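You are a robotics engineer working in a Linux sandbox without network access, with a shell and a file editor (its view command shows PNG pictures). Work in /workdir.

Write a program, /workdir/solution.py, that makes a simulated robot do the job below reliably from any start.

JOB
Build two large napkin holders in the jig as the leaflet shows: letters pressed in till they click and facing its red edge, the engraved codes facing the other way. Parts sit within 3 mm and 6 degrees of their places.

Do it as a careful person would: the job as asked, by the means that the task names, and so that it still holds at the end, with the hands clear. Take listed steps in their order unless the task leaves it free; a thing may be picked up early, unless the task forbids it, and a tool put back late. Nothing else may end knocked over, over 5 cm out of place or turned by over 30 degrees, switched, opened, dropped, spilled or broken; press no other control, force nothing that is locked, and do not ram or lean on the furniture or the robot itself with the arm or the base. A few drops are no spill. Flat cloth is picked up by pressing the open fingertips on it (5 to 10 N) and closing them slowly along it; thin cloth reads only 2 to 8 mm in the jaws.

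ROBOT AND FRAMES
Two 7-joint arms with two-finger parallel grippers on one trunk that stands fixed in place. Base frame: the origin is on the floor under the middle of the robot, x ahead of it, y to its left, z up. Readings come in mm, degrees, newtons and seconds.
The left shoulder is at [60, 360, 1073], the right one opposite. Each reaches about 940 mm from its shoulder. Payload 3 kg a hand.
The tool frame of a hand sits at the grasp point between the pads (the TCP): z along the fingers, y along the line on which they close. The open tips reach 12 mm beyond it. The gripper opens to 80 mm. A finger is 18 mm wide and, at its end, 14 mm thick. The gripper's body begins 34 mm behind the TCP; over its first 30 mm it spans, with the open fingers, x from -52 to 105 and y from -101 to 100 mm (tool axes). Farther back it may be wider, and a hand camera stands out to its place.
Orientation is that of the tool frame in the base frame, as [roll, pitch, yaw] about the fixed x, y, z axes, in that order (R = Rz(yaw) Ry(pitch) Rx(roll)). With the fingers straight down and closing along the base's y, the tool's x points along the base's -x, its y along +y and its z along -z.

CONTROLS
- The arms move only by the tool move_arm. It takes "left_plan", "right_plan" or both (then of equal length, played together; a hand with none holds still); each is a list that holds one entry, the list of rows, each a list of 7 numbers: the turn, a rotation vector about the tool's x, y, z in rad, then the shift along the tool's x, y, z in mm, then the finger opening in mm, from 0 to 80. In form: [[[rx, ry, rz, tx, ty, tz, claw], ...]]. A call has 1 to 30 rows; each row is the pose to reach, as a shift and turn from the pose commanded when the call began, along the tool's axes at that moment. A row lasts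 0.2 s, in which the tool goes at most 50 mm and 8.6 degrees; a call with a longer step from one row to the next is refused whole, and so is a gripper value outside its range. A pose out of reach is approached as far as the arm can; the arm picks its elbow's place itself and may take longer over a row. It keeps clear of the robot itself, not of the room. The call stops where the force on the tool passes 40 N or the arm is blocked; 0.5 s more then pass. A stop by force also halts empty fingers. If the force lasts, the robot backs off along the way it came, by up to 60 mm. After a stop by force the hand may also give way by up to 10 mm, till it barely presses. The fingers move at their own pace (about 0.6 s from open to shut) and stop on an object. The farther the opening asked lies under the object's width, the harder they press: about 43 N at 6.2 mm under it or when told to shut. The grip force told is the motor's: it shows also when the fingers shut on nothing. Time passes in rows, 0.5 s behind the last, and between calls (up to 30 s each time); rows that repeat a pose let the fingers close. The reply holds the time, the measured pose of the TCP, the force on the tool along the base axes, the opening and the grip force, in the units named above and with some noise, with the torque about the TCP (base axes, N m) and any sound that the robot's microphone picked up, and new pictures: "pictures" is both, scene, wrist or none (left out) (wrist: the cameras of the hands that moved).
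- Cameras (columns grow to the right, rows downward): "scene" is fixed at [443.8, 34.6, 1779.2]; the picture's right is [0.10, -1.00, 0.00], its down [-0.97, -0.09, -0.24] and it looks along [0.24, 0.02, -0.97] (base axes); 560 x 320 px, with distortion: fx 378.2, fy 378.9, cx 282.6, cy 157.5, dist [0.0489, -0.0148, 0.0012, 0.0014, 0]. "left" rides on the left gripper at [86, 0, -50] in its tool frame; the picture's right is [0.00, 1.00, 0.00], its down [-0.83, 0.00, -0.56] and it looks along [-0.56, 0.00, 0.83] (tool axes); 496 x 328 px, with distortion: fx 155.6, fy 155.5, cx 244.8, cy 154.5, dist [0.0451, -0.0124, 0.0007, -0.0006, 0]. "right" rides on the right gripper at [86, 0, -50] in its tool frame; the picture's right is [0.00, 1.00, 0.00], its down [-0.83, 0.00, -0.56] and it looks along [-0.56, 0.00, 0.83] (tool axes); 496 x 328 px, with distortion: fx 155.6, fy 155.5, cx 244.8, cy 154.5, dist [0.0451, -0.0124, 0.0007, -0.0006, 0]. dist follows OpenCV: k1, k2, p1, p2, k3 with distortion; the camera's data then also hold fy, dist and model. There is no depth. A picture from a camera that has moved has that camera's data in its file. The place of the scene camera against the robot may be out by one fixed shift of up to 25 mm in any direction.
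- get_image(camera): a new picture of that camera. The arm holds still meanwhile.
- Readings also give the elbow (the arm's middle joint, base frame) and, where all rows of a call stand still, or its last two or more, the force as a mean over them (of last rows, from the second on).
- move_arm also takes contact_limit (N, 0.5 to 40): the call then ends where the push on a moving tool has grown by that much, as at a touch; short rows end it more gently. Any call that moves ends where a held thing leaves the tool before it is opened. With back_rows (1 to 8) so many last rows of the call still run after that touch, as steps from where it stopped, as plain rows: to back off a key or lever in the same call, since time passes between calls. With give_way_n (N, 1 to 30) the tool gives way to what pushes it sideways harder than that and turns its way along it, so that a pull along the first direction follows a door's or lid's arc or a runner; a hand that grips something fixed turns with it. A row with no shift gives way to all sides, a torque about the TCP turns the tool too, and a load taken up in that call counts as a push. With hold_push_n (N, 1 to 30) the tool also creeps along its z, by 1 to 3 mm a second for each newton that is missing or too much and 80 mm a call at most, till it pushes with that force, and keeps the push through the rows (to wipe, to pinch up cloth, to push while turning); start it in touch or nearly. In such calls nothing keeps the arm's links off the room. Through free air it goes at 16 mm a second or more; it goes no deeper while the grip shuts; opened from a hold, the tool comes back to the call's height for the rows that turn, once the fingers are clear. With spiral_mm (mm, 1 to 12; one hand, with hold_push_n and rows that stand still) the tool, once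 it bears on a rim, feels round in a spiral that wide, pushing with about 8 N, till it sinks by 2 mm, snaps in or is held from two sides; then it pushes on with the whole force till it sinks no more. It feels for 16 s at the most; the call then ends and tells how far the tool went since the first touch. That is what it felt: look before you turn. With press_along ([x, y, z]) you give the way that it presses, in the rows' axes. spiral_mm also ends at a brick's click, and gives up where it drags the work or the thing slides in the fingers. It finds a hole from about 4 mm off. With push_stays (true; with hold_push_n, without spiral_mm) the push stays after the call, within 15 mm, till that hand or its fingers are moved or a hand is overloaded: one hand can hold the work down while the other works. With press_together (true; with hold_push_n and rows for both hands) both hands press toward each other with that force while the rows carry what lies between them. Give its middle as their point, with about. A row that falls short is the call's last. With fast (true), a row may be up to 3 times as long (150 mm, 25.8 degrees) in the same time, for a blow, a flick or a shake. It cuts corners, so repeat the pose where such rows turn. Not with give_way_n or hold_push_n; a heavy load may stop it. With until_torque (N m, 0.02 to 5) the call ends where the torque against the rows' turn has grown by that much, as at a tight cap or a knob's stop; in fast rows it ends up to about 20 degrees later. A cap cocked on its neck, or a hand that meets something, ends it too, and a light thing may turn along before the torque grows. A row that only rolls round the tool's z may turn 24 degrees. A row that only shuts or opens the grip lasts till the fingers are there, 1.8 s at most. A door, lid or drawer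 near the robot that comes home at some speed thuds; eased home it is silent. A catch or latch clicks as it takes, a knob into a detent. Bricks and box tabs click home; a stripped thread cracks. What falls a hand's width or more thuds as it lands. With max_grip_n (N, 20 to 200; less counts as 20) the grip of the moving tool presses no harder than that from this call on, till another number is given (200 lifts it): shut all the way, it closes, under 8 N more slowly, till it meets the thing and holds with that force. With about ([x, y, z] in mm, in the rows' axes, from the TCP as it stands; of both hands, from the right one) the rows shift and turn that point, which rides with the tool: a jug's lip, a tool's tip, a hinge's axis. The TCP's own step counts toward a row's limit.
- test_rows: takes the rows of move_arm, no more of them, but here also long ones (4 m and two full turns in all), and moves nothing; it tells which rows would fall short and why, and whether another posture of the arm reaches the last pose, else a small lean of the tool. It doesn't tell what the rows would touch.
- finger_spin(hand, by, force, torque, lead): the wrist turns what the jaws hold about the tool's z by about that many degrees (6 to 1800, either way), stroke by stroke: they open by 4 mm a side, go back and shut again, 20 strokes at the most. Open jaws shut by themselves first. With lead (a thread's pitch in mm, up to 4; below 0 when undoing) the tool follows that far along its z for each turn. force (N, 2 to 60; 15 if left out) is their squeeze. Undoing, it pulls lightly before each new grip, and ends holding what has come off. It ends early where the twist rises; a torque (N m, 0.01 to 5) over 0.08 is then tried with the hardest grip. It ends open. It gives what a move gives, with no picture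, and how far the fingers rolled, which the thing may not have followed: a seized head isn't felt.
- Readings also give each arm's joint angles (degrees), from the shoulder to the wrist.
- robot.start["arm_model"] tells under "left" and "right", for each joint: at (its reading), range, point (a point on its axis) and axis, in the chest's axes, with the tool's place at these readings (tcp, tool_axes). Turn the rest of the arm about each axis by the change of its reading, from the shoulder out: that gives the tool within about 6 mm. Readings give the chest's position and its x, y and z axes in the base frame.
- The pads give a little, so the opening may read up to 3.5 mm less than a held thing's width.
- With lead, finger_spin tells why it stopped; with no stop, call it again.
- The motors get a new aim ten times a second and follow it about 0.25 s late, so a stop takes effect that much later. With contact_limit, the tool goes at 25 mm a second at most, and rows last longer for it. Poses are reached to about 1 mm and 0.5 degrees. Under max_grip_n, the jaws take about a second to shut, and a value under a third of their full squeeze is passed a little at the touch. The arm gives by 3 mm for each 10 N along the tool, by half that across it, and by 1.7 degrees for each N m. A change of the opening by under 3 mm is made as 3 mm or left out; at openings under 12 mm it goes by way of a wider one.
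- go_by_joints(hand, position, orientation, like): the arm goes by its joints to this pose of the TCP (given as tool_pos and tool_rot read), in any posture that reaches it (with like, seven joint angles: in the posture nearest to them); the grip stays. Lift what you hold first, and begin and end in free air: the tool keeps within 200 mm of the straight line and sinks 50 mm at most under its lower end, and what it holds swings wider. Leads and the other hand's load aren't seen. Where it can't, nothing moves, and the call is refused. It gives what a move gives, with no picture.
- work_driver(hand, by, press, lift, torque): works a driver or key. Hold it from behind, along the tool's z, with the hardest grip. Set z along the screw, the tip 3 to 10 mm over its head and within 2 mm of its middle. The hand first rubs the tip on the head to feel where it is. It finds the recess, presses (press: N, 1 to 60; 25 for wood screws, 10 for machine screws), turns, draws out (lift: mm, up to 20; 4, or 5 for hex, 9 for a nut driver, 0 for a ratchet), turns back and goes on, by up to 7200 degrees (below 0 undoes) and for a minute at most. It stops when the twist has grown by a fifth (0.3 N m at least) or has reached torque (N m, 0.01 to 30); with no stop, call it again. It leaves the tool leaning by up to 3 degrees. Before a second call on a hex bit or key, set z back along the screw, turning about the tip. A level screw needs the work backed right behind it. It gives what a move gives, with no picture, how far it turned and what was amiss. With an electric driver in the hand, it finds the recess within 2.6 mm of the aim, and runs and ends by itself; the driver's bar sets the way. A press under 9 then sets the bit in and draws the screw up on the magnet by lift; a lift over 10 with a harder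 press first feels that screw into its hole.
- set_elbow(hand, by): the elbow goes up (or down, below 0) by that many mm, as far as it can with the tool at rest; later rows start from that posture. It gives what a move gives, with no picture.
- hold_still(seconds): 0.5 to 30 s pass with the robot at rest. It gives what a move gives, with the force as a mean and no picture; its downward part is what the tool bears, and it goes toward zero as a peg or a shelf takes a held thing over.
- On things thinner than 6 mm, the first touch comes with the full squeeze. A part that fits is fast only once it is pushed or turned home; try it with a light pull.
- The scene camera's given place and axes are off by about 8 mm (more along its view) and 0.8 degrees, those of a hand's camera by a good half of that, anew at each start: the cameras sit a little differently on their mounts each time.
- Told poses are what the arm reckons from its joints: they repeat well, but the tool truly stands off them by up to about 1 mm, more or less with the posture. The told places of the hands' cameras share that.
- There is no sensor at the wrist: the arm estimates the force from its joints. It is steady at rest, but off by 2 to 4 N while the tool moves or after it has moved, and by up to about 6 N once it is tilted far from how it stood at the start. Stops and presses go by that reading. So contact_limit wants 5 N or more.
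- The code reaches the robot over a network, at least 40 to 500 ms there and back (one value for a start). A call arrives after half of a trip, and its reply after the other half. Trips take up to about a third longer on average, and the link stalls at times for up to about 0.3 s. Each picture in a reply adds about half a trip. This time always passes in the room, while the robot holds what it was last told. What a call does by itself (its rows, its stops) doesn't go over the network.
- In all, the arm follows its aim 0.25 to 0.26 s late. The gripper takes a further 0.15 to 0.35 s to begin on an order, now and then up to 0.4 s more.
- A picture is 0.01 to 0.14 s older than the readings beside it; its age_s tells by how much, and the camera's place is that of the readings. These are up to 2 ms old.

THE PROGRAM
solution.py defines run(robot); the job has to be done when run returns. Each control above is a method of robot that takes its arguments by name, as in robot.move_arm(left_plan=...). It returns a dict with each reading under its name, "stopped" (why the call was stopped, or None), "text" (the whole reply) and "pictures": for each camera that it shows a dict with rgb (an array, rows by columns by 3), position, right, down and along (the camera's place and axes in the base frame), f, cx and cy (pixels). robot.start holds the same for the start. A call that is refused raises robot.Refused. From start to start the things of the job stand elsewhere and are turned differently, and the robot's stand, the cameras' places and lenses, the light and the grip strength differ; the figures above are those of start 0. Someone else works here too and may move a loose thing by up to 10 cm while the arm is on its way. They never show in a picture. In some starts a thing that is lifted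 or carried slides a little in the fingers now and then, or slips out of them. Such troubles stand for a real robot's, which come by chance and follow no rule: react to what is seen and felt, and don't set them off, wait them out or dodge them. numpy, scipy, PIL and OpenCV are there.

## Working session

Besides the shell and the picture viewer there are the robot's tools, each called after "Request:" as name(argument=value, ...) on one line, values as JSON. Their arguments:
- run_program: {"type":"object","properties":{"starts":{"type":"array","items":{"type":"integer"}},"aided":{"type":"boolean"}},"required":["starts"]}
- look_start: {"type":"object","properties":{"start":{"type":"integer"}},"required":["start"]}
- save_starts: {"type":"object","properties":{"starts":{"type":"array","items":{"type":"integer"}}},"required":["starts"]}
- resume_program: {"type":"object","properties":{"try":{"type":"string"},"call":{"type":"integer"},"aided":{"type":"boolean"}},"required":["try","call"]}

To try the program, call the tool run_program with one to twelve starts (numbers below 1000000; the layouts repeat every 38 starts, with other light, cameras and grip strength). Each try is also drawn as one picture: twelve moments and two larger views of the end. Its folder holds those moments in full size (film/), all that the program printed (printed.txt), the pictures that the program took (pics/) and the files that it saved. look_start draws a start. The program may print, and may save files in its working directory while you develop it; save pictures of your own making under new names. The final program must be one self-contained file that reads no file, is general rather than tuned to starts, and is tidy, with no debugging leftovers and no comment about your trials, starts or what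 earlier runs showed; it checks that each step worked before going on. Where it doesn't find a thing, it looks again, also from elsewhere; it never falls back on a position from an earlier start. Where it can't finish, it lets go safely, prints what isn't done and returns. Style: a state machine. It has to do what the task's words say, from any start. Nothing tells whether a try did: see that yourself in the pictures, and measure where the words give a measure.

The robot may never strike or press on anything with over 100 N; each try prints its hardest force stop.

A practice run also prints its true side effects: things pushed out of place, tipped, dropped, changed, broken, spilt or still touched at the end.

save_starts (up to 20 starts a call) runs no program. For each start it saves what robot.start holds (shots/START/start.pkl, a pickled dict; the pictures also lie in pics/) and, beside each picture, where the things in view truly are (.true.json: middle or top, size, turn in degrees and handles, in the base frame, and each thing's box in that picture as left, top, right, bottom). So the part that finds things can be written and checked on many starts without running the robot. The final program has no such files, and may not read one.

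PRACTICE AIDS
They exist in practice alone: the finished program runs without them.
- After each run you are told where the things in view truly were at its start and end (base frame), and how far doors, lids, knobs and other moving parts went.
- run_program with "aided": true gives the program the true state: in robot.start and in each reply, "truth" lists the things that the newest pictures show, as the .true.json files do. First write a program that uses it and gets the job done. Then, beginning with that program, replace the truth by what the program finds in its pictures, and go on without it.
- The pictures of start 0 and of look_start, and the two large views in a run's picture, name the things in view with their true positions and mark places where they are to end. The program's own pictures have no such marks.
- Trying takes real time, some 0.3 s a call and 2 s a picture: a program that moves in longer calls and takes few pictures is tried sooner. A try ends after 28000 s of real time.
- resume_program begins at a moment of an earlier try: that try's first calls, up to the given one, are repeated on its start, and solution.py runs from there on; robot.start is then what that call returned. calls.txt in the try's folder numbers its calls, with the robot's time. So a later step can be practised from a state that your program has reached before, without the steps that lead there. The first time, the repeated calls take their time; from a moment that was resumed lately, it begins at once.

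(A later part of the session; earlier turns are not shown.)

```bash
cd /workdir; cat src/4_kit.py src/5_plates.py
```

```text
# ---------------------------------------------------------------- a kit and its parts

UPRIGHT = turn('x', 90)         # a plate that stands with its face toward the red edge
TRAY_TOP = 12.3                 # the faces of the characters on their rails, in the jig's frame
CALIBRATION_VIEWS = [(105, 200, 0, 20), (150, 110, 0, 20), (55, 110, 0, 20), (105, 120, 0, -5), (105, 130, 0, 45),
                     (105, 120, 45, 10), (105, 120, 90, 0, -15), (105, 120, 90, 0, 15), (105, 120, 135, 0),
                     (135, 110, 180, -10), (75, 110, 180, -10)]
AROUND = np.array(sorted(product(range(-2, 3), repeat=2), key=lambda p: p[0] ** 2 + 1.1 * p[1] ** 2))


class Status(Enum):
    WAITING = auto()            # at its home
    ASTRAY = auto()             # somewhere near its pose
    HELD = auto()
    FITTED = auto()
    LEFT = auto()               # given up


def find_jig(arm):
    """The jig's pose, from its red edge."""
    for x, outward, tilt in ((560, 60, 25), (480, 0, 15), (620, 160, 35), (560, -60, 25)):
        arm.travel(shift(x, outward * arm.sign, 1000) @ AHEAD @ arm.hand(0, tilt))
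        view = arm.look()
        score, pose = view.search(RED_EDGE, shift(730, 0, 748) @ AHEAD, 200, range(-12, 13, 3), 0.5)[0]
        fit = Fit(RED_EDGE, [view], pose, FLAT)
        note('jig', score, fit.share)
        if score > 0.5:
            return fit.pose @ shift(0, 46.4)
    raise Failed('the jig was not found')


class Kit:
    """The pocket and the parts on one side, with the arm on that side and the other as its helper."""

    def __init__(self, arm, helper, jig):
        self.arm, self.helper, self.jig = arm, helper, jig
        self.out = -arm.sign
        self.pocket = self.place(POCKET_U, 0, 0)
        self.other = self.foot = self.front = self.rear = None
        self.characters = []

    def place(self, outward, v, w):
        return self.jig @ shift(self.out * outward, v, w)

    def calibrate(self):
        """Finds how the arm's camera sits, from views of the two letters and a touch on one of them."""
        arm = self.arm
        letters = {glyph.shape: self.place(*glyph.tray, TRAY_TOP) for glyph in GLYPHS if not glyph.digit}
        sightings = []
        for outward, distance, *angles in CALIBRATION_VIEWS:
            arm.travel(arm.over(self.place(outward, -129.5, TRAY_TOP), distance, *angles), 0 if sightings else TRAVEL_HEIGHT)
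            view = arm.look()
            for shape, place in letters.items():
                fit = Fit(shape, [view], view.search(shape, place, 20)[0][1], (0.7, 0.7, 10, 10, 10, 5))
                if fit.share > 0.6:
                    sightings.append((shape, view, fit))
        if len(sightings) < 6:
            raise Failed(f'the {arm.side} camera did not see the letters')
        _, poses, _ = calibrate(sightings)
        letter, v = (poses[LETTER_N], 0) if LETTER_N in poses else (poses[LETTER_K], -6)
        arm.grip(0)
        arm.travel(raised(letter, 20) @ arm.pinch(0, v, 0, 3), 0)
        height = arm.touch(letter, v, 3)[2, 3]
        arm.grip(80)
        arm.mount, _, scatter = calibrate(sightings, height)
        note('mount', to_vector(arm.mount), scatter, len(sightings))
        if scatter > 0.5:
            raise Failed(f'the views of the {arm.side} camera do not agree')

    def measure_pocket(self):
        arm = self.arm
        views = []
        for distance, *angles in ((150, 0, 30), (130, 90, 10, -10)):
            arm.travel(arm.over(self.pocket @ shift(0, -10), distance, *angles), 860)
            views.append(arm.look())
        top = views[0].search(FENCES, raised(self.pocket, FENCE_HEIGHT), 15, (-2, 0, 2))[0][1]
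        fit = Fit(FENCES, views, top, LYING[:5] + (3,))
        note('pocket', desc(fit.pose), fit.share)
        if fit.share < 0.3:
            raise Failed(f'the {arm.side} pocket was not found')
        self.pocket = raised(levelled(fit.pose), -FENCE_HEIGHT)
        self.jig = self.pocket @ shift(-self.out * POCKET_U)

    def list_parts(self, other):
        self.other = other
        self.foot = Foot(self)
        self.front = DrilledPlate(self)
        self.rear = EngravedPlate(self)
        self.characters = [Character(self, glyph) for glyph in GLYPHS]

    def watch(self):
        """The helper's view of the foot from the front."""
        helper = self.helper
        pose = helper.over(self.foot.pose @ shift(-self.out * 20, -25, 37), 200, 0, 60, 15)
        if not helper.turned_up:
            helper.turn_up()
            helper.travel(shift(-50) @ pose)
        helper.move(pose)
        return helper.look()


class Part:
    """A part of a kit. It waits at `home`, and `pose` is where it was last seen or left.

    It is built in by `find`, `take` and `install`, once the part that it `needs` is fitted."""

    def __init__(self, kit, name, shape, home, needs=None):
        self.kit, self.arm, self.helper, self.out = kit, kit.arm, kit.helper, kit.out
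        self.name, self.shape, self.needs = f'{kit.arm.side} {name}', shape, needs
        self.home = self.pose = home
        self.status, self.failures = Status.WAITING, 0

    def accept(self, fit, share):
        """Takes the fit for the part's pose at home, if it is good enough."""
        note('find', self.name, desc(inv(self.pose) @ fit.pose), fit.share, fit.holes)
        if fit.share < share:
            self.status = Status.ASTRAY
            raise Failed('it is not where it was expected')
        self.pose = fit.pose

    def sight(self, arm, distance, height=TRAVEL_HEIGHT, spread=LYING, **angles):
        """Looks at the part where it lies flat, and fits its shape."""
        arm.travel(arm.over(levelled(self.pose), distance, **angles), height)
        view = arm.look()
        return Fit(self.shape, [view], view.search(self.shape, levelled(self.pose), 25, range(-10, 11, 5))[0][1], spread)

    def back_off(self):
        """Takes the hands out of tight places, after a step has failed."""
        for arm in (self.arm, self.helper):
            if arm.load:
                arm.move(raised(arm.aim, 20))
            elif gap(arm.aim, arm.parking)[0] > 1:
                arm.move(arm.aim @ shift(0, 0, -25))


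class Foot(Part):
    def __init__(self, kit):
        super().__init__(kit, 'foot', FOOT, kit.place(315, -200.5, 14.6))

    @property
    def seat(self):
        return raised(self.kit.pocket, FOOT_THICKNESS)

    def find(self):
        self.helper.park()
        self.accept(self.sight(self.arm, 170, yaw=180, tilt=0), 0.45)

    def take(self):
        """Pushes the foot a little away from the rack behind it, and grips it across its width."""
        arm = self.arm
        arm.grip(0)
        start, end = (by_corner(levelled(self.pose) @ shift(0, v, -6) @ arm.hand(180, 10), 1) for v in (34, 22))
        arm.travel(start, 0)
        arm.move(end, step=3)
        arm.move(raised(start, 25))
        arm.grip(80)
        self.pose = self.pose @ shift(0, -8)
        self.accept(self.sight(arm, 170, 0, yaw=180, tilt=0), 0.45)
        gripped = levelled(self.pose) @ shift(0, -7)
        arm.travel(by_corner(gripped @ shift(self.out * 10, 0, -6) @ arm.hand(90, 3, 20), 1))
        arm.seize(self, gripped, FOOT_WIDTH)
        arm.move(shift(-15, 0, 30) @ arm.aim)

    def measure_hold(self):
        arm = self.arm
        fit = Fit(FOOT, [arm.look()], arm.pose @ arm.held, FREE, 10)
        note('held', desc(inv(arm.pose @ arm.held) @ fit.pose), fit.share)
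        arm.held = inv(arm.pose) @ fit.pose

    def install(self):
        """Lays the foot between the fences. Where the reach asks for a tilt, it is slid against the near ones."""
        arm, pocket = self.arm, self.kit.pocket

        def pose_at(tilt, u=0.0, v=0.0, w=0.0):
            return pocket @ shift(u, v - FOOT_WIDTH / 2, w) @ turn('x', tilt) @ shift(0, FOOT_WIDTH / 2, FOOT_THICKNESS) @ inv(arm.held)

        self.measure_hold()
        tilt = arm.least_tilt(lambda t: pose_at(t, 0, 2), 1)
        behind = 2.5 if tilt > 7 else 0.0
        if gap(arm.aim, pose_at(tilt))[0] > 80:
            arm.move(*[placed(arm.aim, self.kit.place(70, v, 45)[:3, 3]) for v in (-200, -65)])
        arm.travel(pose_at(tilt, 0, behind, 25), 0)
        self.measure_hold()
        for u, v in 1.2 * AROUND[:9] + (0, behind):
            arm.settle(pose_at(tilt, u, v, 9), 0.5)
            height = (arm.lean(pose_at(tilt, u, v, -2)) - pose_at(tilt))[2, 3]
            note('down', tilt, u, v, height, arm.force)
            if height < (4.4 if behind else 2.5):
                break
        else:
            raise Failed('it did not go between the fences')
        arm.lean(pose_at(tilt, u, v, height))
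        if behind:
            arm.lean(pose_at(tilt, u, -2, height), 1)
            arm.lean(placed(arm.aim, arm.pose[:3, 3]))
        arm.release(FOOT_WIDTH + 6, Status.ASTRAY)
        arm.move(raised(arm.aim, 30))
        arm.grip(80)
        self.pose = self.seat
        self.accept(self.sight(arm, 140, 0, FREE, tilt=25), 0.45)
        if not self.seated(self.pose):
            raise Failed('it does not lie flat in its pocket')
        self.status = Status.FITTED

    def seated(self, pose):
        error = to_vector(inv(self.seat) @ pose)
        return np.abs(error[:3]).max() < 2.5 and np.abs(error[3:]).max() < 3


# ---------------------------------------------------------------- the plates

BASE = shift(0, SHOULDER, -THICKNESS / 2)       # the line on which a plate stands


def above_foot(points, _):
    return points[:, 1] > SHOULDER + 4


def between_pads(held):
    """The nearest pose in the hand at which a plate lies flat between the pads."""
    normal = np.array([0, np.sign(held[1, 2]), 0])
    pose = placed(from_vector(np.r_[np.degrees(np.cross(held[:3, 2], normal)), 0, 0, 0]) @ held, held[:3, 3])
    pose[1, 3] = normal[1] * THICKNESS / 2
    return pose


class Plate(Part):
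    """A plate, whose face is the side that ends toward the red edge. Its slots are at `slot_v`.

    From the block on the helper's side, the helper lifts it by a tab and hands it to the arm."""

    def __init__(self, kit, name, shape, slot_v):
        self.block, self.slot_v = kit.other.place(315, 22.5, 51.3), slot_v
        super().__init__(kit, name, shape, self.block, kit.foot)

    @property
    def seat(self):
        return levelled(self.kit.foot.pose) @ shift(0, self.slot_v - THICKNESS / 2, -SHOULDER) @ UPRIGHT

    def seated(self, pose):
        error = to_vector(inv(self.seat @ BASE) @ pose @ BASE)
        return np.abs(error[:3]).max() < 6 and np.abs(error[3:]).max() < 4

    def lean(self, pose):
        """How far the plate's top leans toward the red edge."""
        return to_vector(inv(self.seat) @ pose)[0]

    def leaning(self, pose, degrees):
        return pose @ BASE @ turn('x', degrees - self.lean(pose)) @ inv(BASE)

    def by_top(self, depth, outward=48.0):
        """The arm's pose with its fingers astride the plate's top."""
        return shift(self.out * outward, PLATE_TOP - depth, -THICKNESS / 2) @ inv(UPRIGHT) @ self.arm.hand(90, 0, 35)

    def find(self):
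        self.arm.park()
        self.accept(self.sight(self.helper, 140, tilt=25), 0.45)

    def take(self):
        giver, plate = self.helper, levelled(self.pose)

        def pose_at(tilt, clear=-0.8):
            return by_corner(plate @ shift(-self.out * SLOT_U, SHOULDER - clear, -9) @ giver.hand(0, tilt), 1)

        tilt = giver.least_tilt(pose_at)
        self.arm.grip(30)
        self.arm.travel(self.meeting() @ self.by_top(12) @ shift(0, 0, -110))
        giver.grip(TAB_WIDTH + 11)
        giver.travel(pose_at(tilt, 7), 880)
        giver.settle(pose_at(tilt, 4), 0.6)
        giver.lean(pose_at(tilt))
        giver.seize(self, plate, TAB_WIDTH)
        giver.move(raised(giver.aim, 20))

    def meeting(self):
        """The plate's pose as it changes hands."""
        return self.kit.place(45, -55, 145) @ UPRIGHT

    def measure_hold(self, holder, viewer):
        fit = self.fit(viewer.look(), holder.pose @ holder.held)
        note('held', desc(inv(holder.pose @ holder.held) @ fit.pose), fit.share, fit.holes)
        holder.held = inv(holder.pose) @ fit.pose

    def hand_over(self):
        arm, giver = self.arm, self.helper
        self.measure_hold(giver, giver)
        if not giver.turned_up:
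            giver.rise(890)
            giver.swing(self.kit.other.place(120, -75, 165), up=True)
        giver.travel(self.meeting() @ inv(giver.held), 885)
        self.measure_hold(giver, giver)
        plate = giver.pose @ giver.held
        arm.move(plate @ self.by_top(12) @ shift(0, 0, -30))
        arm.move(plate @ self.by_top(12), step=15)
        arm.seize(self, plate, THICKNESS)
        giver.release(40, Status.HELD)
        giver.move(giver.aim @ shift(0, 0, -70))
        self.measure_hold(arm, giver)
        arm.held = between_pads(arm.held)

    def hover(self, height, across=0.0, behind=0.0, tilt=None):
        """The arm's pose with the held plate that high over its slots, its top tipped toward the
        robot as far as the arm's reach asks for."""
        def pose_at(t):
            tabs = shift(0, TAB_END, -THICKNESS / 2)
            return self.seat @ shift(across, height, -behind) @ tabs @ turn('x', t) @ inv(tabs) @ inv(self.arm.held)

        return pose_at(self.arm.least_tilt(pose_at, 0, LONGEST_STRETCH - 3) if tilt is None else tilt)

    def install(self):
        arm = self.arm
        if self.helper.load:
            self.hand_over()
        error = self.line_up()
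        arm.held = arm.held @ from_vector(error * (0, 0, 1, 1, 1, 0))
        for across, behind in (1.6, 1.3) * AROUND[:21 if self.failures else 9]:
            seat = self.hover(0, across, behind)
            arm.move(raised(seat, 15))
            arm.settle(raised(seat, 13), 0.5)
            height = (arm.lean(raised(seat, 3.5), 2.5) - seat)[2, 3]
            if height < 5.5:
                height = (arm.lean(raised(seat, -3), 2.5) - seat)[2, 3]
            note('insert', across, behind, desc(inv(self.seat) @ arm.pose @ arm.held), arm.force)
            if height < 3:
                break
        else:
            raise Failed('its tabs did not find their slots')
        arm.lean(raised(seat, height))
        arm.release(14, Status.ASTRAY)
        arm.move(self.in_reach(self.hover(height, across, behind, 0)), step=3)
        arm.move(arm.aim @ shift(0, 0, -50))
        self.pose = self.seat
        fit = self.standing(self.helper.look())
        if fit.share < 0.4 or not self.seated(fit.pose):
            raise Failed('it does not stand in its slots')
        self.status = Status.FITTED
        self.helper.move(shift(-60) @ self.helper.aim)

    def in_reach(self, pose):
        """The pose, with the fingers tipped away from the robot as far as the arm's reach asks for."""
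        def pose_at(tilt):
            return placed(turn('y', -tilt) @ pose, pose[:3, 3])

        return pose_at(self.arm.least_tilt(pose_at, 0, LONGEST_STRETCH - 3))

    def straighten(self):
        """Sets the standing plate upright between the nearly shut fingers."""
        arm = self.arm
        astride = self.in_reach(self.leaning(self.pose, 0) @ self.by_top(0, 58))
        arm.grip(30)
        arm.travel(astride @ shift(0, 0, -40), 930)
        arm.settle(astride, 0.5)
        for opening in (20, 13, 8.5, 8.5, 30):
            arm.grip(opening)
        arm.move(astride @ shift(0, 0, -50))


class DrilledPlate(Plate):
    """The front plate. While a character is pressed in, the helper backs it at the v of `backstop`."""

    def __init__(self, kit):
        super().__init__(kit, 'drilled plate', DRILLED, -SLOT_V)
        self.backstop, self.backed = THICKNESS / 2 - SLOT_V + 0.5, False

    def fit(self, view, guess):
        return Fit(DRILLED, [view], view.match_holes(DRILLED.holes, guess, 15, FREE), FREE, 2.5)

    def line_up(self):
        """Brings the plate over its slots. Gives how far the helper sees it off there."""
        arm, foot = self.arm, self.kit.foot.pose
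        arm.move(self.hover(70))
        view = self.kit.watch()
        seen = Fit(FOOT, [view], view.search(FOOT, foot, 8)[0][1], (0.4, 0.4, 1, 5, 5, 3))
        arm.move(self.hover(16))
        fit = self.fit(self.helper.look(), arm.pose @ arm.held)
        note('plate', desc(inv(arm.pose @ arm.held) @ fit.pose), fit.share, fit.holes, 'foot', desc(inv(foot) @ seen.pose), seen.share)
        return to_vector(inv(arm.pose @ arm.held) @ shift(*(foot - seen.pose)[:3, 3]) @ fit.pose)

    def standing(self, view):
        fit = Fit(DRILLED, [view], self.leaning(self.pose, 0), (1.5, 0.3, 1, 3, 3, 3), 6, above_foot, self.open_holes())
        note('front', desc(inv(self.seat) @ fit.pose), fit.share, fit.holes)
        return fit

    def open_holes(self):
        return DRILLED.holes[[hole for c in self.kit.characters if c.status is not Status.FITTED for hole in c.glyph.holes]]

    def see(self, view, leans=(-2, 0.5, 3), behind=0.0):
        """The standing plate as this view of the arm's camera shows it, sought at these leans."""
        holes = self.open_holes()
        height = 0.4 if len(holes) > 4 and not behind else 0.02
        spread = (1, 0.7, 1, 2, 2, 2) if len(holes) == len(DRILLED.holes) else (1, 0.5, 0.15, 1.5, height, 1.5)
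        fits = []
        for lean in leans:
            guess = self.leaning(self.pose @ shift(0, 0, -behind), lean)
            guess = Fit(DRILLED, [view], guess, (1, 0.02, 0.02, 1, 0.02, 1), 10, above_foot, holes[:0]).pose
            fits.append(Fit(DRILLED, [view], guess, spread, 4, above_foot, holes))
        fit = max(fits, key=lambda fit: fit.share + fit.holes / 10)
        note('plate', to_vector(inv(self.kit.pocket @ shift(0, -SLOT_V - THICKNESS / 2, FOOT_THICKNESS - SHOULDER) @ UPRIGHT) @ fit.pose), fit.holes, fit.share)
        return fit.pose

    def backing(self):
        """The helper's pose with its open fingers astride the plate's inner top corner, the rear one against the plate."""
        pocket = self.kit.pocket
        u = apply(inv(pocket), self.pose[:3, 3])[0]
        corner = pocket @ shift(u - self.out * 67, self.backstop, FOOT_THICKNESS - SHOULDER + 46.5)
        return corner @ turn('xz', (42, -self.out * 67)) @ turn('xz', (180, 90)) @ shift(0, self.out * 4.9, -12)

    def way_in(self):
        """The helper's poses from where it stands by up to the plate."""
        backing = self.backing()
        return shift(0, self.out * 120, 90) @ backing, shift(0, self.out * 25, 45) @ backing, backing @ shift(0, 0, -20)

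    def stand_by(self):
        helper, standby = self.helper, self.way_in()[0]
        if gap(helper.aim, standby)[0] > 20:
            self.arm.park()
            helper.park()
            helper.grip(28)
            helper.repose(helper.staging, standby, WRIST_INWARD)
            helper.move(at_height(standby, 980), standby)

    def back(self):
        """Sets the helper's fingers astride the plate, so that it stands upright and can be pushed on."""
        helper, self.backed = self.helper, True
        helper.move(*self.way_in()[1:])
        helper.move(self.backing(), step=5)
        helper.grip(13)
        for _ in range(2 * (len(self.open_holes()) == len(DRILLED.holes))):
            self.pose = self.see(self.arm.look(), (-1, 1.5))
            lean = self.lean(self.pose)
            self.backstop += 1.65 * np.clip(lean - 0.3, -2, 2.5) if abs(lean) > 0.7 else -1.0
            helper.move(self.backing(), step=1)
            if lean > 0.7:
                break

    def free(self):
        if self.backed:
            self.helper.grip(28)
            self.helper.move(*self.way_in()[::-1])
            self.backed = False


class EngravedPlate(Plate):
    """The rear plate. It waits upright in a rack, with its code toward the robot."""

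    def __init__(self, kit):
        super().__init__(kit, 'engraved plate', ENGRAVED, SLOT_V)
        self.home = self.pose = kit.place(315, -110.5 - THICKNESS / 2, 56) @ UPRIGHT @ ENGRAVED.flip
        self.needs = kit.front

    def fit(self, view, guess):
        return Fit(ENGRAVED, [view], guess, FREE, 10)

    def find(self):
        if self.home is self.block:
            return super().find()
        arm, views = self.arm, []
        for hand in (arm, self.helper):
            hand.park()
        for outward, tilt in ((25, 35), (-25, 25)):
            place = self.pose @ ENGRAVED.flip @ inv(UPRIGHT) @ shift(self.out * outward, 0, 10)
            arm.travel(arm.over(place, 180, 0, tilt), 0 if views else TRAVEL_HEIGHT)
            views.append(arm.look())
        fit = Fit(ENGRAVED, views, self.pose @ ENGRAVED.flip, FREE, 10)
        fit.pose = fit.pose @ ENGRAVED.flip
        self.accept(fit, 0.4)

    def take(self):
        """Lifts the plate out of its rack and turns its code away."""
        if self.home is self.block:
            return super().take()
        arm, grasp = self.arm, self.pose @ self.by_top(8)
        arm.grip(30)
        arm.rise(980)
        arm.repose(raised(grasp, 140)[:3, 3], grasp, WRIST_ROUND)
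        self.kit.watch()
        arm.move(grasp @ shift(0, 0, -40))
        arm.settle(grasp, 0.5)
        arm.seize(self, self.pose, THICKNESS)
        arm.held = inv(self.by_top(8))
        arm.move(raised(arm.aim, 30), step=10)
        arm.move(raised(arm.aim, 35))
        arm.by_steps([self.kit.place(300, -130, 212) @ arm.hand(180 + 90 * way, 0, -35 * way) for way in (1, 0, -1)], WRIST_LEANING)
        arm.move(self.hover(70, self.out * 170))

    def line_up(self):
        """Brings the plate over its slots. Gives how far the helper sees it off there."""
        arm, front = self.arm, self.kit.front
        if apply(inv(self.seat), arm.aim[:3, 3])[2] > 30:
            arm.move(self.hover(130, 0, -75), self.hover(130))
        arm.move(self.hover(63), self.hover(45))
        view = self.kit.watch()
        seen = front.standing(view).pose @ BASE
        fit = Fit(ENGRAVED, [view], arm.pose @ arm.held, (0.3, 0.3, 5, 5, 5, 1), 10, lambda points, _: points[:, 1] > -10)
        note('rear', desc(inv(arm.pose @ arm.held) @ fit.pose), fit.share)
        return to_vector(inv(arm.pose @ arm.held) @ fit.pose) - to_vector(inv(front.pose @ BASE) @ seen)

    @property
    def seat(self):
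        return levelled(self.kit.front.pose @ BASE @ inv(UPRIGHT)) @ shift(0, 2 * SLOT_V) @ UPRIGHT @ inv(BASE)

    def standing(self, view):
        fit = Fit(ENGRAVED, [view], self.seat, (1.5, 0.3, 5, 5, 5, 1), 10, lambda points, _: points[:, 1] > 25)
        note('rear', desc(inv(self.seat) @ fit.pose), fit.share)
        return fit
```

```bash
cd /workdir; cat src/6_chars.py
```

```text
# ---------------------------------------------------------------- the characters

@dataclass(frozen=True)
class Glyph:
    """`tray` is its place as (outward, v) in the jig's frame, `seat` its place on the plate and
    `holes` numbers its two holes, the upper one first. `pinch` is the grip for Arm.pinch and
    `width` its width.

    There is no room for a finger between two characters. So one that goes in `beside` the one
    before it is pinched just under its face, hung in its holes, with its top and its right side
    ahead by the angles `askew`, and then pressed home with a fingertip.

    One that lies too near the standing plate for the hand is first `moved` along its rails."""
    name: str
    shape: Shape
    tray: tuple
    seat: tuple
    holes: tuple
    pinch: tuple
    width: float
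    askew: tuple
    beside: bool
    moved: tuple = ()

    @property
    def digit(self):
        return self.pinch[3] < 0

    @property
    def pins(self):
        """Where the pins stand on the back."""
        return DRILLED.holes[list(self.holes)] - (*self.seat, THICKNESS)


GLYPHS = (
    Glyph('first 8', DIGIT_8, (105, -197.5), (-23.12, -20.84), (4, 5), (0, 8.8, 4.6, -28), 19.25, (0.5, 0), False),
    Glyph('5', DIGIT_5, (157, -197.5), (-0.73, -20.9), (6, 7), (-0.5, 12.6, 1.9, -24), 18.8, (1.5, 3.5), True),
    Glyph('last 8', DIGIT_8, (53, -197.5), (21.9, -20.84), (8, 9), (0, 7.7, 3.3, -28), 19.25, (1, 3), True),
    Glyph('K', LETTER_K, (141, -129.5), (-20.32, 24.74), (0, 1), (-3.95, -6.4, 4.5, 9), 26.7, (1, 0), False),
    Glyph('N', LETTER_N, (69, -129.5), (19.27, 24.47), (2, 3), (0, -2, 2.4, 7), 38.55, (1.5, 1.5), True, (8.2, -11.5)),
)
TRIES = ((0, 0.3), (0, 1.4), (0, -0.8), (1.2, 0.3), (-1.2, 0.3))       # offsets at which the pins are tried on the holes
LIGHT_GRIP = 20


class Character(Part):
    def __init__(self, kit, glyph):
        self.glyph, self.plate = glyph, kit.front
        self.rails = kit.place(*glyph.tray, TRAY_TOP)
        self.pin = shift(*glyph.pins[0] - (0, 0, PIN_LENGTH / 2))
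        self.gripped = None
        super().__init__(kit, glyph.name, glyph.shape, self.rails @ shift(*glyph.moved), kit.front)
        if glyph.moved:
            self.pose, self.status = self.rails, Status.ASTRAY

    @property
    def seat(self):
        return self.plate.pose @ shift(*self.glyph.seat, THICKNESS)

    def turning_place(self):
        return self.kit.place(100, -150, 62)

    def find(self):
        arm, shape = self.arm, self.shape
        self.plate.stand_by()
        pinch = arm.pinch(*self.glyph.pinch)
        camera = apply(pinch, arm.camera[:3, 3])
        arm.grip(0)
        place, views = self.home, []
        for spot in ((0, 32, 62), (0, 75, 62)) if self.glyph.digit else ((0, 0, 125), (0, 45, 115)):
            arm.travel(place @ shift(*(spot - camera)) @ pinch, 0 if views or arm.aim[2, 3] < 870 else 870)
            views.append(arm.look())
            if len(views) == 1:
                guesses = [place] + [pose for _, pose in views[0].search(shape, place, 12, range(-24, 25, 6), 2.0)[:2]]
                place = max((Fit(shape, views, guess, FLAT) for guess in guesses), key=lambda fit: fit.share).pose
        self.accept(Fit(shape, views, place, LYING[:5] + (2,)), 0.6)

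    def take(self):
        """Feels the height of the face, and pinches the character from its rails."""
        arm, glyph = self.arm, self.glyph
        _, v, _, tilt = glyph.pinch
        pinch = arm.pinch(*glyph.pinch)
        place = arm.touch(levelled(self.pose), 0 if glyph.digit else v, tilt)
        arm.grip(glyph.width + (17 if self.shape is LETTER_K else 11))
        arm.move(raised(place, 8) @ pinch)
        arm.settle(place @ pinch, (0.35, 0.35, 0.2))
        arm.grip(glyph.width - 0.55)
        error = to_vector(pinch @ inv(arm.pose) @ place)
        note('grip', error)
        arm.seize(self, place, glyph.width, LIGHT_GRIP)
        arm.held = self.gripped = inv(pinch) @ shift(0, *error[4:])
        arm.move(raised(arm.aim, 30), step=15)

    def put_back(self):
        """Lays the held character on its rails."""
        arm = self.arm
        place = self.home @ inv(arm.held)
        arm.travel(raised(place, 10), 0)
        arm.lean(raised(place, 0.5), 1)
        arm.release(self.glyph.width + 12, Status.WAITING)
        arm.move(raised(arm.aim, 30))

    def measure_hold(self, view):
        """Checks that the character is still near where it was gripped, and notes where it is."""
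        arm = self.arm
        pose = arm.pose @ self.gripped
        if self.glyph.digit:
            pin = pose @ self.pin @ turn('x', -90)
            quality, seen = view.search(PIN, pin, 5, (0,), 5.0)[0]
            error = to_vector(inv(pose) @ seen @ inv(pin) @ pose)
            good, held = quality > 0.4 and np.abs(error).max() < 1.3, shift(error[3], 0, error[5])
        else:
            fit = Fit(self.shape, [view], pose, FLAT, 10)
            quality, error = fit.share, to_vector(inv(pose) @ fit.pose)
            slid = np.abs(error).max() > 1.3
            good, held = quality > (0.6 if slid else 0.4) and np.abs(error).max() < 6, from_vector(error * (0, 0, slid, 1, slid, 0))
        note('in hand', error[2:], quality, arm.opening)
        if not good:
            raise Failed('it has slid in the fingers')
        arm.held = self.gripped @ held

    def presented(self, w, u=0.0, v=0.0, roll=0.0):
        """The arm's pose with the held character's face that far from the plate at its upper pin."""
        pitch, yaw = self.glyph.askew
        plate = self.plate.leaning(self.plate.pose, min(self.plate.lean(self.plate.pose), 1.0))
        place = placed(plate, apply(self.seat, (u, v, w - THICKNESS))) @ turn('z', roll)
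        return place @ self.pin @ turn('xy', (-pitch, yaw)) @ inv(self.pin) @ inv(self.arm.held)

    def install(self):
        """Takes the held character to the plate and presses it in till it clicks."""
        arm, plate = self.arm, self.plate
        arm.swing(self.turning_place(), up=True)
        arm.move(self.presented(70))
        plate.pose = plate.see(arm.look())
        arm.move(self.presented(50))
        plate.back()
        clicks = arm.clicks
        for u, v in TRIES:
            arm.move(self.presented(30), step=8)
            view = arm.look()
            self.measure_hold(view)
            plate.pose = plate.see(view, (-0.5, 1.5))
            arm.grip(0, LIGHT_GRIP if self.glyph.beside else 200)
            arm.settle(self.presented(12.5, u, v), 0.3)
            note('before', u, v, truths(arm)[-1:])
            rest = arm.force
            arm.lean(self.presented(8.5, u, v), 1)
            if not self.glyph.beside:
                self.push(lambda w: self.presented(w, u, v), 6.5, rest, 26)
            elif self.hang(u, v, rest):
                self.press_home(rest)
                break
            if arm.clicks > clicks:
                arm.lean(self.presented(5.5, u, v))
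                arm.release(self.glyph.width + 9, Status.FITTED)
                break
            arm.move(self.presented(14, u, v), step=3)
        else:
            raise Failed('its pins did not find their holes')
        if arm.clicks == clicks:
            raise Failed('it did not click')
        self.pose, self.status = self.seat, Status.FITTED
        self.back_off()

    def hang(self, u, v, rest):
        """Pushes the held character lightly, and wiggles it where it sticks.
        True if it is then deep enough to stay in its holes."""
        arm, w, wiggled = self.arm, 6.0, False
        for _ in range(4):
            arm.lean(self.presented(w, u, v), 1)
            force = (rest - arm.force)[0]
            plate = self.plate.see(arm.look(), (-2, 0), 0.5)
            depth = apply(inv(plate) @ arm.pose @ arm.held, (*self.pin[:2, 3], 0))[2]
            note('hang', w, 'force', force, 'kin', apply(inv(self.plate.pose) @ arm.pose @ arm.held, (*self.pin[:2, 3], 0))[2], 'depth', depth)
            if depth < 7.2 or force > 4 and (wiggled or not 7.6 < depth < 9.5):
                break
            if force > 4:
                roll, wiggled = 1.5 if self.glyph.digit else 0.8, True
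                arm.play([self.presented(w, u, v, roll * way) for way in (1, 1, 1, -1, -1, -1, 1, 1, -1, -1, 0)])
            else:
                w -= min(depth - 6, 2.5)
        return depth < (7.8 if self.glyph.digit else 8)

    def press_home(self, rest):
        """Lets go of the hung character and at once presses on it with the right fingertip."""
        arm, digit = self.arm, self.glyph.digit
        opening, clicks = self.glyph.width + 4.5, arm.clicks
        tips = shift(2, 2.5 * digit, -THICKNESS) @ turn('y', 4) @ arm.pinch(-opening / 2 - 13, 0, 0, -33 if digit else 5)

        def pose_at(w, u=0.0):
            return self.seat @ shift(u, 0, w) @ tips

        back = self.drawn_back(12, (9 if digit else -9, 0, 12))
        arm.unload(Status.ASTRAY)
        arm.play([arm.aim, back, back, *line(back, pose_at(12)), pose_at(12), pose_at(7), pose_at(5.5)], opening)
        self.push(pose_at, 4, rest, 32)
        for u in (2.5, -2.5):
            if arm.clicks == clicks:
                arm.lean(pose_at(3.5), 3)
                arm.lean(pose_at(3.5, u), 1)
                self.push(lambda w: pose_at(w, u), 2, rest, 32)
        arm.lean(pose_at(5.5), 3)

    def push(self, pose_at, start, rest, limit):
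        """Goes toward the plate step by step, till a click or that force."""
        arm, clicks = self.arm, self.arm.clicks
        trace = []  # note
        for w in np.arange(start, -25, -1.5):
            moved = arm.play([pose_at(w)] * 3)
            trace.append('%.0f' % (rest - arm.force)[0])  # note
            if not moved or arm.clicks > clicks or (rest - arm.force)[0] > limit:
                break
        note('push', *trace, 'w', w, 'click' * (arm.clicks > clicks), arm.stopped or '')

    def drawn_back(self, w, point=(0, 0, 0)):
        """The arm's pose, moved away from the plate till that point of the tool is at least that far from it."""
        plate, aim = self.plate.pose, self.arm.aim
        return shift(*plate[:3, 2] * max(w - apply(inv(plate) @ aim, point)[2], 0)) @ aim

    def back_off(self):
        """Takes both hands away from the plate and turns the arm's hand down again."""
        arm = self.arm
        if not arm.turned_up:
            return super().back_off()
        arm.move(self.drawn_back(28), step=3)
        arm.move(self.drawn_back(55))
        self.plate.free()
        arm.move(self.drawn_back(80))
        note('end', truths(arm))
        arm.swing(self.turning_place(), up=False)
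```

```bash
cd /workdir; cat src/7_rescue.py src/8_job.py
```

```text
# ---------------------------------------------------------------- room for the hands

TABLE = -8.0                    # in the jig's frame
FURNITURE = (                   # on either side: outward, v, width, depth, top
    (95, 0, 190, 104, 0),               # the jig
    (105, -152, 155, 130, -2),          # the tray
    (315, -200.5, 105, 40, 5.5),        # the foot's stand
    (315, -110.5, 130, 45, 18),         # the rack
    (315, 22.5, 95, 85, 46),            # the block
    (100, 240, 200, 200, 250),          # the leaflet
    (650, 0, 380, 600, 100))            # other people's things


def lattice(x, y, z, step):
    """Points on the faces of a box."""
    points = np.array(list(product(*(np.linspace(a, b, int((b - a) / step) + 2) for a, b in (x, y, z)))))
    return points[((points == points[0]) | (points == points[-1])).any(1)]


def fingers(narrow, wide):
    """Points on the fingers, wherever they stand between two openings."""
    one = np.vstack([lattice((-9, 9), (narrow / 2, wide / 2 + 14), (-12, 12), 2.5),
                     lattice((-11, 11), (narrow / 2 + 7, wide / 2 + 23), (-22, -14), 4),
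                     lattice((-12, 12), (narrow / 2 + 10, wide / 2 + 31), (-34, -24), 4)])
    return np.vstack([one, one * (1, -1, 1)])


HAND = np.vstack([lattice(*sides, 9) for sides in (
    ((-22, 22), (-101, 101), (-50, -34)), ((-31, 31), (-101, 101), (-107, -55)), ((-52, -29), (-17, 17), (-81, -44)),
    ((80, 100), (-12, 12), (-83, -49)), ((30, 111), (-12, 12), (-78, -62)), ((-38, 38), (-38, 38), (-260, -110)))])
WRIST = lattice((-48, 48), (-48, 48), (-48, 48), 9)


def corners(shape):
    """Points on a part's outline, on both faces and at the length of pins behind it."""
    return np.vstack([shape.points - (0, 0, w) for w in (0, shape.thickness, shape.thickness + PIN_LENGTH)])


class Relief:
    """The heights of the furniture and of the parts that lie or stand still, on a grid of 1 mm."""
    CORNER, SIZE = np.array((0, -900)), (1300, 1800)

    def __init__(self, kits, parts):
        self.heights = np.full(self.SIZE, kits[0].jig[2, 3] + TABLE, np.float32)
        for kit in kits:
            for outward, v, width, depth, top in FURNITURE:
                self.add(kit.place(outward, v, top), box(0, 0, width, depth))
            for fence in FENCES.outlines:
                self.add(raised(kit.pocket, FENCE_HEIGHT), fence)
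            for character in kit.characters:
                u, v, _ = np.subtract(*character.glyph.pins)
                self.add(character.rails @ shift(0, 0, -THICKNESS) @ turn('z', np.degrees(np.arctan2(v, u))), box(0, 0, np.hypot(u, v) + 2, 13.5))
        for part in parts:
            self.add(part.pose, part.shape.outlines[0], part.shape.thickness)
        self.widened = cv2.dilate(self.heights, np.ones((11, 11)))

    def add(self, pose, outline, thickness=0.0):
        faces = [apply(pose, [(u, v, w) for u, v in outline]) for w in (0, -thickness)]
        cells = [np.round(face[:, :2] - self.CORNER).astype(np.int32)[:, ::-1] for face in faces]
        normal, top = pose[:3, 2], np.vstack(faces)[:, 2].max()
        steep = abs(normal[2]) < 0.4
        mask = np.zeros(self.SIZE, np.uint8)
        for polygon in [cv2.convexHull(np.vstack(cells))] if steep else cells:
            cv2.fillPoly(mask, [polygon], 1)
        x, y = np.nonzero(mask)
        if not steep:
            origin = faces[int(normal[2] < 0)][0]
            top = np.minimum(top, origin[2] - (np.c_[x, y] + self.CORNER - origin[:2]) @ normal[:2] / normal[2])
        self.heights[x, y] = np.maximum(self.heights[x, y], top)

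    def over(self, points, wide=False):
        """How high the points are over the relief, or over all that is near them."""
        cells = np.clip(np.round(points[..., :2] - self.CORNER).astype(int), 0, np.subtract(self.SIZE, 1))
        return points[..., 2] - (self.widened if wide else self.heights)[cells[..., 0], cells[..., 1]]

    def room(self, arm, pose, more=HAND[:0]):
        """How far the hand's body, the wrist and more points of the tool's frame are over the relief."""
        to_shoulder = (arm.shoulder - pose[:3, 3]) @ pose[:3, :3]
        wrist = WRIST + (*88 * unit(to_shoulder[:2]), -207)
        return self.over(apply(pose, np.vstack([HAND, wrist, more])), True).min()

    def go(self, arm, target):
        """Takes the arm up, across and down to the target, no higher than its hand and its load need."""
        more = fingers(arm.opening, arm.opening)
        if arm.load:
            more = np.vstack([more, apply(arm.held, corners(arm.load.shape))])
        path = [arm.aim] + arm.sweep(target)
        path = [pose for a, b in zip(path, path[1:]) for pose in line(a, b, 8, 4)]
        arm.travel(target, max(pose[2, 3] + 14 - self.room(arm, pose, more) for pose in path))

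    def viewpoints(self, arm, point, distance, count):
        """Poses from which the arm's camera sees the point: from above, and then from different sides."""
        options = []
        for angles in product((0, 90, 180), range(-25, 56, 10), (-15, 0, 15, 30)):
            pose = arm.facing(shift(*point) @ AHEAD, distance, *angles)
            ray = apply(pose, arm.camera[:3, 3]) - point
            if (arm.stretch(pose) < LONGEST_STRETCH - 15 and self.room(arm, pose, fingers(0, 80)) > 15
                    and self.over(point + (0, 0, 3) + np.linspace(0.1, 1, 60)[:, None] * ray).min() > 0):
                options.append((pose, ray, angles[0]))
        chosen = []

        def cost(option):
            pose, ray, yaw = option
            crowding = sum(max(35 - angle_between(ray, other), 0) for _, other, _ in chosen)
            turning = abs(yaw - (chosen[-1][2] if chosen else 0))
            return angle_between(ray, np.array([0, 0, 1.0])) + 2 * crowding + 0.3 * np.linalg.norm(arm.attitude(pose)[:3]) + 0.08 * turning

        while options and len(chosen) < count:
            chosen.append(min(options, key=cost))
        return [pose for pose, _, _ in chosen]


# ---------------------------------------------------------------- grasps for parts that have gone astray

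@dataclass
class Grasp:
    """The tool's pose, the part's pose in its frame, and the direction on the part along which it closes."""
    cost: float
    arm: Arm
    tool: np.ndarray
    held: np.ndarray
    width: float
    angle: float


def sites(shape):
    """Where a part can be gripped by its walls: u, v, the direction from u, the width and a cost."""
    if shape is FOOT:
        return [(u, 0, 90, FOOT_WIDTH, abs(u) / 10) for u in (0, -20, 20, -45, 45)]
    if shape in (DRILLED, ENGRAVED):
        return [(u, TAB_END + 3, 0, TAB_WIDTH, 0) for u in (-SLOT_U, SLOT_U)]
    found = []
    for angle in range(0, 180, 15):
        turned = apply(turn('z', -angle), shape.points)
        across = turned[np.abs(turned[:, 1]) < 9, 0]
        u, v, _ = apply(turn('z', angle), ((across.max() + across.min()) / 2, 0, 0))
        cost = 0 if angle == 90 or (angle == 0 and shape is LETTER_N) else 4 if angle == 0 and shape is not LETTER_K else 12
        found.append((u, v, angle, np.ptp(across), cost))
    return found


def strain(arm, tool):
    """A cost of the pose for the arm, infinite where it is beyond it."""
    *swing, yaw = arm.attitude(tool)
    swing = np.linalg.norm(swing)
    if arm.stretch(tool) > LONGEST_STRETCH - 5 or swing > 55 or not -30 < yaw < 215:
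        return np.inf
    return (swing / 20) ** 2 + max(-yaw, yaw - 170, 0) / 15


def grasps(arm, shape, pose, relief):
    """The ways in which the arm can grip a part at that pose from above, as deep as there is room."""
    up, found = np.array([0, 0, 1.0]), []
    wall = np.array(list(product((0,), (-2.5, 0, 2.5), np.linspace(-0.4, 0.4, 5) * shape.thickness)))
    for u, v, angle, width, cost in sites(shape):
        site = shift(u, v, -shape.thickness / 2) @ turn('z', angle)
        centre, axis = (pose @ site)[:3, 3], (pose @ site)[:3, 0]
        slope = np.clip(np.degrees(np.arcsin(axis[2])), -10, 10)
        gripped = placed(from_vector(np.r_[-slope * unit(np.cross(axis, up)), 0, 0, 0]) @ pose @ site, centre)
        pads, body = fingers(width + 2, width + 11), apply(gripped @ inv(site), corners(shape)[:2 * len(shape.points)])
        for y, tilt in product((gripped[:3, 0], -gripped[:3, 0]), range(-48, 49, 8)):
            frame, down = shift(*centre), unit(y * y[2] - up)
            frame[:3, :3] = np.c_[np.cross(y, down), y, down]
            frame = frame @ turn('y', tilt) @ shift(0, 0, -6)
            for aside in (0, -3.5, 3.5, -7, 7) if np.isfinite(strain(arm, frame)) else ():
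                tool = frame @ shift(aside)
                tool = raised(tool, max(0.3 - relief.over(apply(tool, pads)).min(), 0))
                patch, own = apply(inv(tool) @ gripped, wall), np.abs(apply(inv(tool), body) - (0, 0, -11))
                covered = ((np.abs(patch[:, 0]) < 9) & (patch[:, 2] < 12)).mean()
                in_the_way = (own[:, 0] < 10) & (own[:, 2] < 24) & (own[:, 1] > width / 2 + 3) & (own[:, 1] < width / 2 + 21)
                if covered > 0.5 and not in_the_way.any():
                    room = relief.room(arm, tool)
                    if room > 4:
                        total = cost + abs(slope) / 4 + strain(arm, tool) + 12 * (1 - covered) + abs(aside) / 3.5 + max(15 - room, 0) / 3
                        found.append(Grasp(total, arm, tool, inv(tool) @ gripped @ inv(site), width, angle))
    return sorted(found, key=lambda grasp: grasp.cost)


def placing(grasp, target, relief):
    """The cost of laying a part down at the target with that grasp."""
    tool = target @ inv(grasp.held)
    cost = strain(grasp.arm, tool)
    if np.isfinite(cost) and (relief.room(grasp.arm, tool) < 4 or relief.over(apply(tool, fingers(grasp.width + 2, grasp.width + 11))).min() < -2):
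        return np.inf
    return cost


def identify(shape, views, point, reach):
    """The best fit of the shape, face up or face down, that is found within reach of the point."""
    fits = []
    for side, flip in ((shape, np.eye(4)), (shape.back, shape.flip)):
        for _, guess in views[0].search(side, shift(*point) @ AHEAD, reach, range(0, 360, 10), 1.3 if shape.half[0] < 30 else 0.5)[:2]:
            for angle in (0, 180):
                fit = Fit(side, views[:1], guess @ turn('z', angle), (5, 5, 10, 10, 10, 5))
                fit = Fit(side, views, fit.pose, (15, 15, 10, 10, 10, 8))
                fit.pose = fit.pose @ flip
                fits.append(fit)
    return max(fits, key=lambda fit: fit.share)


class Rescue:
    """Finds a part that has gone astray and takes it back to its home."""

    def __init__(self, part, kits, parts):
        self.part, self.kits = part, kits
        self.others = [p for p in parts if p is not part and p.status in (Status.WAITING, Status.FITTED)]
        self.relief = Relief(kits, self.others)

    def nearest_arm(self, point):
        return min((kit.arm for kit in self.kits), key=lambda arm: np.linalg.norm(point - arm.shoulder))

    def take_over(self, arm):
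        """Gives the room to this arm."""
        next(kit.helper for kit in self.kits if kit.arm is arm).park()

    def look_at(self, point, distance, count):
        arm, views = self.nearest_arm(point), []
        self.take_over(arm)
        for pose in self.relief.viewpoints(arm, point, distance, count):
            self.relief.go(arm, pose)
            arm.grip(80)
            views.append(arm.look())
        return views

    def examine(self, point):
        """Looks closely at a point. True if the part is there."""
        part = self.part
        views = self.look_at(point, 105 if isinstance(part, Character) else 190, 3)
        if not views:
            return False
        fit = identify(part.shape, views, point, 20)
        note('examine', part.name, desc(inv(part.home) @ fit.pose), fit.share)
        if fit.share > 0.6:
            part.pose = fit.pose
        return fit.share > 0.6

    def search(self):
        if not self.examine(self.part.pose[:3, 3]):
            raise Failed('it was not found')

    def restock(self):
        part, relief = self.part, self.relief
        options = [grasp for arm in (part.arm, part.helper) for grasp in grasps(arm, part.shape, part.pose, relief)]
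        costs = [grasp.cost + placing(grasp, part.home, relief) + 2 * (grasp.arm is part.helper) for grasp in options]
        if not np.isfinite(costs).any():
            raise Failed('there is no room to grip it')
        grasp = options[np.argmin(costs)]
        note('grasp', grasp.arm.side, grasp.angle, grasp.cost, min(costs), grasp.arm.attitude(grasp.tool), len(options))
        self.pick_up(grasp)
        self.lay_down(grasp, part.home)
        part.pose, part.status = part.home, Status.WAITING

    def pick_up(self, grasp):
        arm, above = grasp.arm, grasp.tool @ shift(0, 0, -5)
        self.take_over(arm)
        arm.grip(grasp.width + 11)
        self.relief.go(arm, raised(above, 15))
        arm.move(above, step=8)
        arm.settle(above, 0.5)
        arm.lean(grasp.tool)
        arm.seize(self.part, grasp.tool @ grasp.held, grasp.width, LIGHT_GRIP if isinstance(self.part, Character) else 200)
        arm.move(raised(arm.aim, 8), step=4)

    def lay_down(self, grasp, target):
        arm = grasp.arm
        tool = target @ inv(arm.held)
        self.relief.go(arm, raised(tool, 9))
        arm.settle(raised(tool, 9), 0.5)
        height = (arm.lean(raised(tool, 0.5), 1) - tool)[2, 3]
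        note('laid', height, arm.force)
        arm.release(grasp.width + 11, Status.ASTRAY)
        arm.move(arm.aim @ shift(0, 0, -15), step=8)
        arm.move(raised(arm.aim, 30))


# ---------------------------------------------------------------- the job

class State(Enum):
    SURVEY = auto()             # find the jig, the cameras' mounts and the pockets
    CHOOSE = auto()             # decide which part is next
    SEARCH = auto()             # look for a part that has gone astray
    RESTOCK = auto()            # take it back to its home
    FIND = auto()               # look at the part at its home
    TAKE = auto()
    INSTALL = auto()
    RECOVER = auto()            # get clear after a step has failed
    INSPECT = auto()            # see that the plates stand upright
    FINISH = auto()
    DONE = auto()


MOST_FAILURES = 6               # for one part


class Job:
    def __init__(self, robot):
        self.robot = robot
        self.arms = [Arm(robot, 'left'), Arm(robot, 'right')]
        self.kits, self.parts, self.faults = [], [], []
        self.part = self.rescue = None
        self.failures = 0

    def run(self, state=State.SURVEY):
        while state is not State.DONE:
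            checkpoint(self, state)  # note
            try:
                state = getattr(self, state.name.lower())()
            except (Failed, self.robot.Refused) as trouble:
                note('FAILED', state.name, self.part.name if self.part else '', trouble)
                print(f'{state.name.lower()} ({self.part.name if self.part else "the job"}): {trouble}')
                state = self.after_failure(state)
        self.report()

    def after_failure(self, state):
        if state is State.FINISH:
            return State.DONE
        if self.part:
            self.part.failures += 1
            return State.RECOVER if self.part.failures < MOST_FAILURES + 4 else State.FINISH
        self.failures += 1
        return state if self.failures < 3 else State.FINISH

    def park(self):
        for arm in sorted(self.arms, key=lambda arm: not arm.turned_up):
            arm.park()

    def survey(self):
        self.park()
        for arm in self.arms:
            arm.grip(80)
        jig = find_jig(self.arms[0])
        self.kits = left, right = [Kit(*arms, jig) for arms in (self.arms, self.arms[::-1])]
        for kit in self.kits:
            kit.helper.park()
            kit.calibrate()
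            kit.measure_pocket()
        left.list_parts(right)
        right.list_parts(left)
        self.parts = [left.foot, right.foot, left.front, right.front, *left.characters, *right.characters, left.rear, right.rear]
        return State.CHOOSE

    def choose(self):
        astray = [part for part in self.parts if part.status is Status.ASTRAY]
        ready = [part for part in self.parts if part.status is Status.WAITING and (not part.needs or part.needs.status is Status.FITTED)]
        self.part = next(iter(astray + ready), None)
        return State.SEARCH if astray else State.FIND if ready else State.INSPECT

    def search(self):
        self.rescue = Rescue(self.part, self.kits, self.parts)
        self.park()
        self.rescue.search()
        return State.RESTOCK if self.part.status is Status.ASTRAY else State.CHOOSE

    def restock(self):
        self.rescue.restock()
        self.park()
        return State.CHOOSE

    def find(self):
        self.part.find()
        return State.TAKE

    def take(self):
        self.part.take()
        return State.INSTALL

    def install(self):
        self.part.install()
        return State.CHOOSE

    def recover(self):
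        part = self.part
        part.back_off()
        if part.status is Status.HELD:
            if isinstance(part, Character):
                part.put_back()
            elif part.failures < MOST_FAILURES:
                return State.INSTALL
        if part.failures >= MOST_FAILURES and part.status is not Status.FITTED:
            part.status = Status.LEFT
        return State.CHOOSE

    def inspect(self):
        for kit in self.kits:
            plates = [plate for plate in (kit.front, kit.rear) if plate.status is Status.FITTED]
            for attempt in range(3 if plates else 0):
                kit.arm.park()
                view = kit.watch()
                leaning = [plate for plate in plates if abs(plate.lean(plate.standing(view).pose)) > (2.6 if attempt else 2)]
                kit.helper.park()
                if not leaning:
                    break
                for plate in leaning:
                    if attempt < 2:
                        plate.straighten()
                    else:
                        self.faults.append(f'the {plate.name} leans')
        return State.FINISH

    def finish(self):
        self.park()
        return State.DONE

    def report(self):
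        faults = [f'the {part.name} is not fitted' for part in self.parts if part.status is not Status.FITTED] + self.faults
        if not self.parts:
            faults.append('nothing was built')
        print('Not done: ' + '; '.join(faults) if faults else 'Both napkin holders are built.')


def run(robot):
    Job(robot).run()
```

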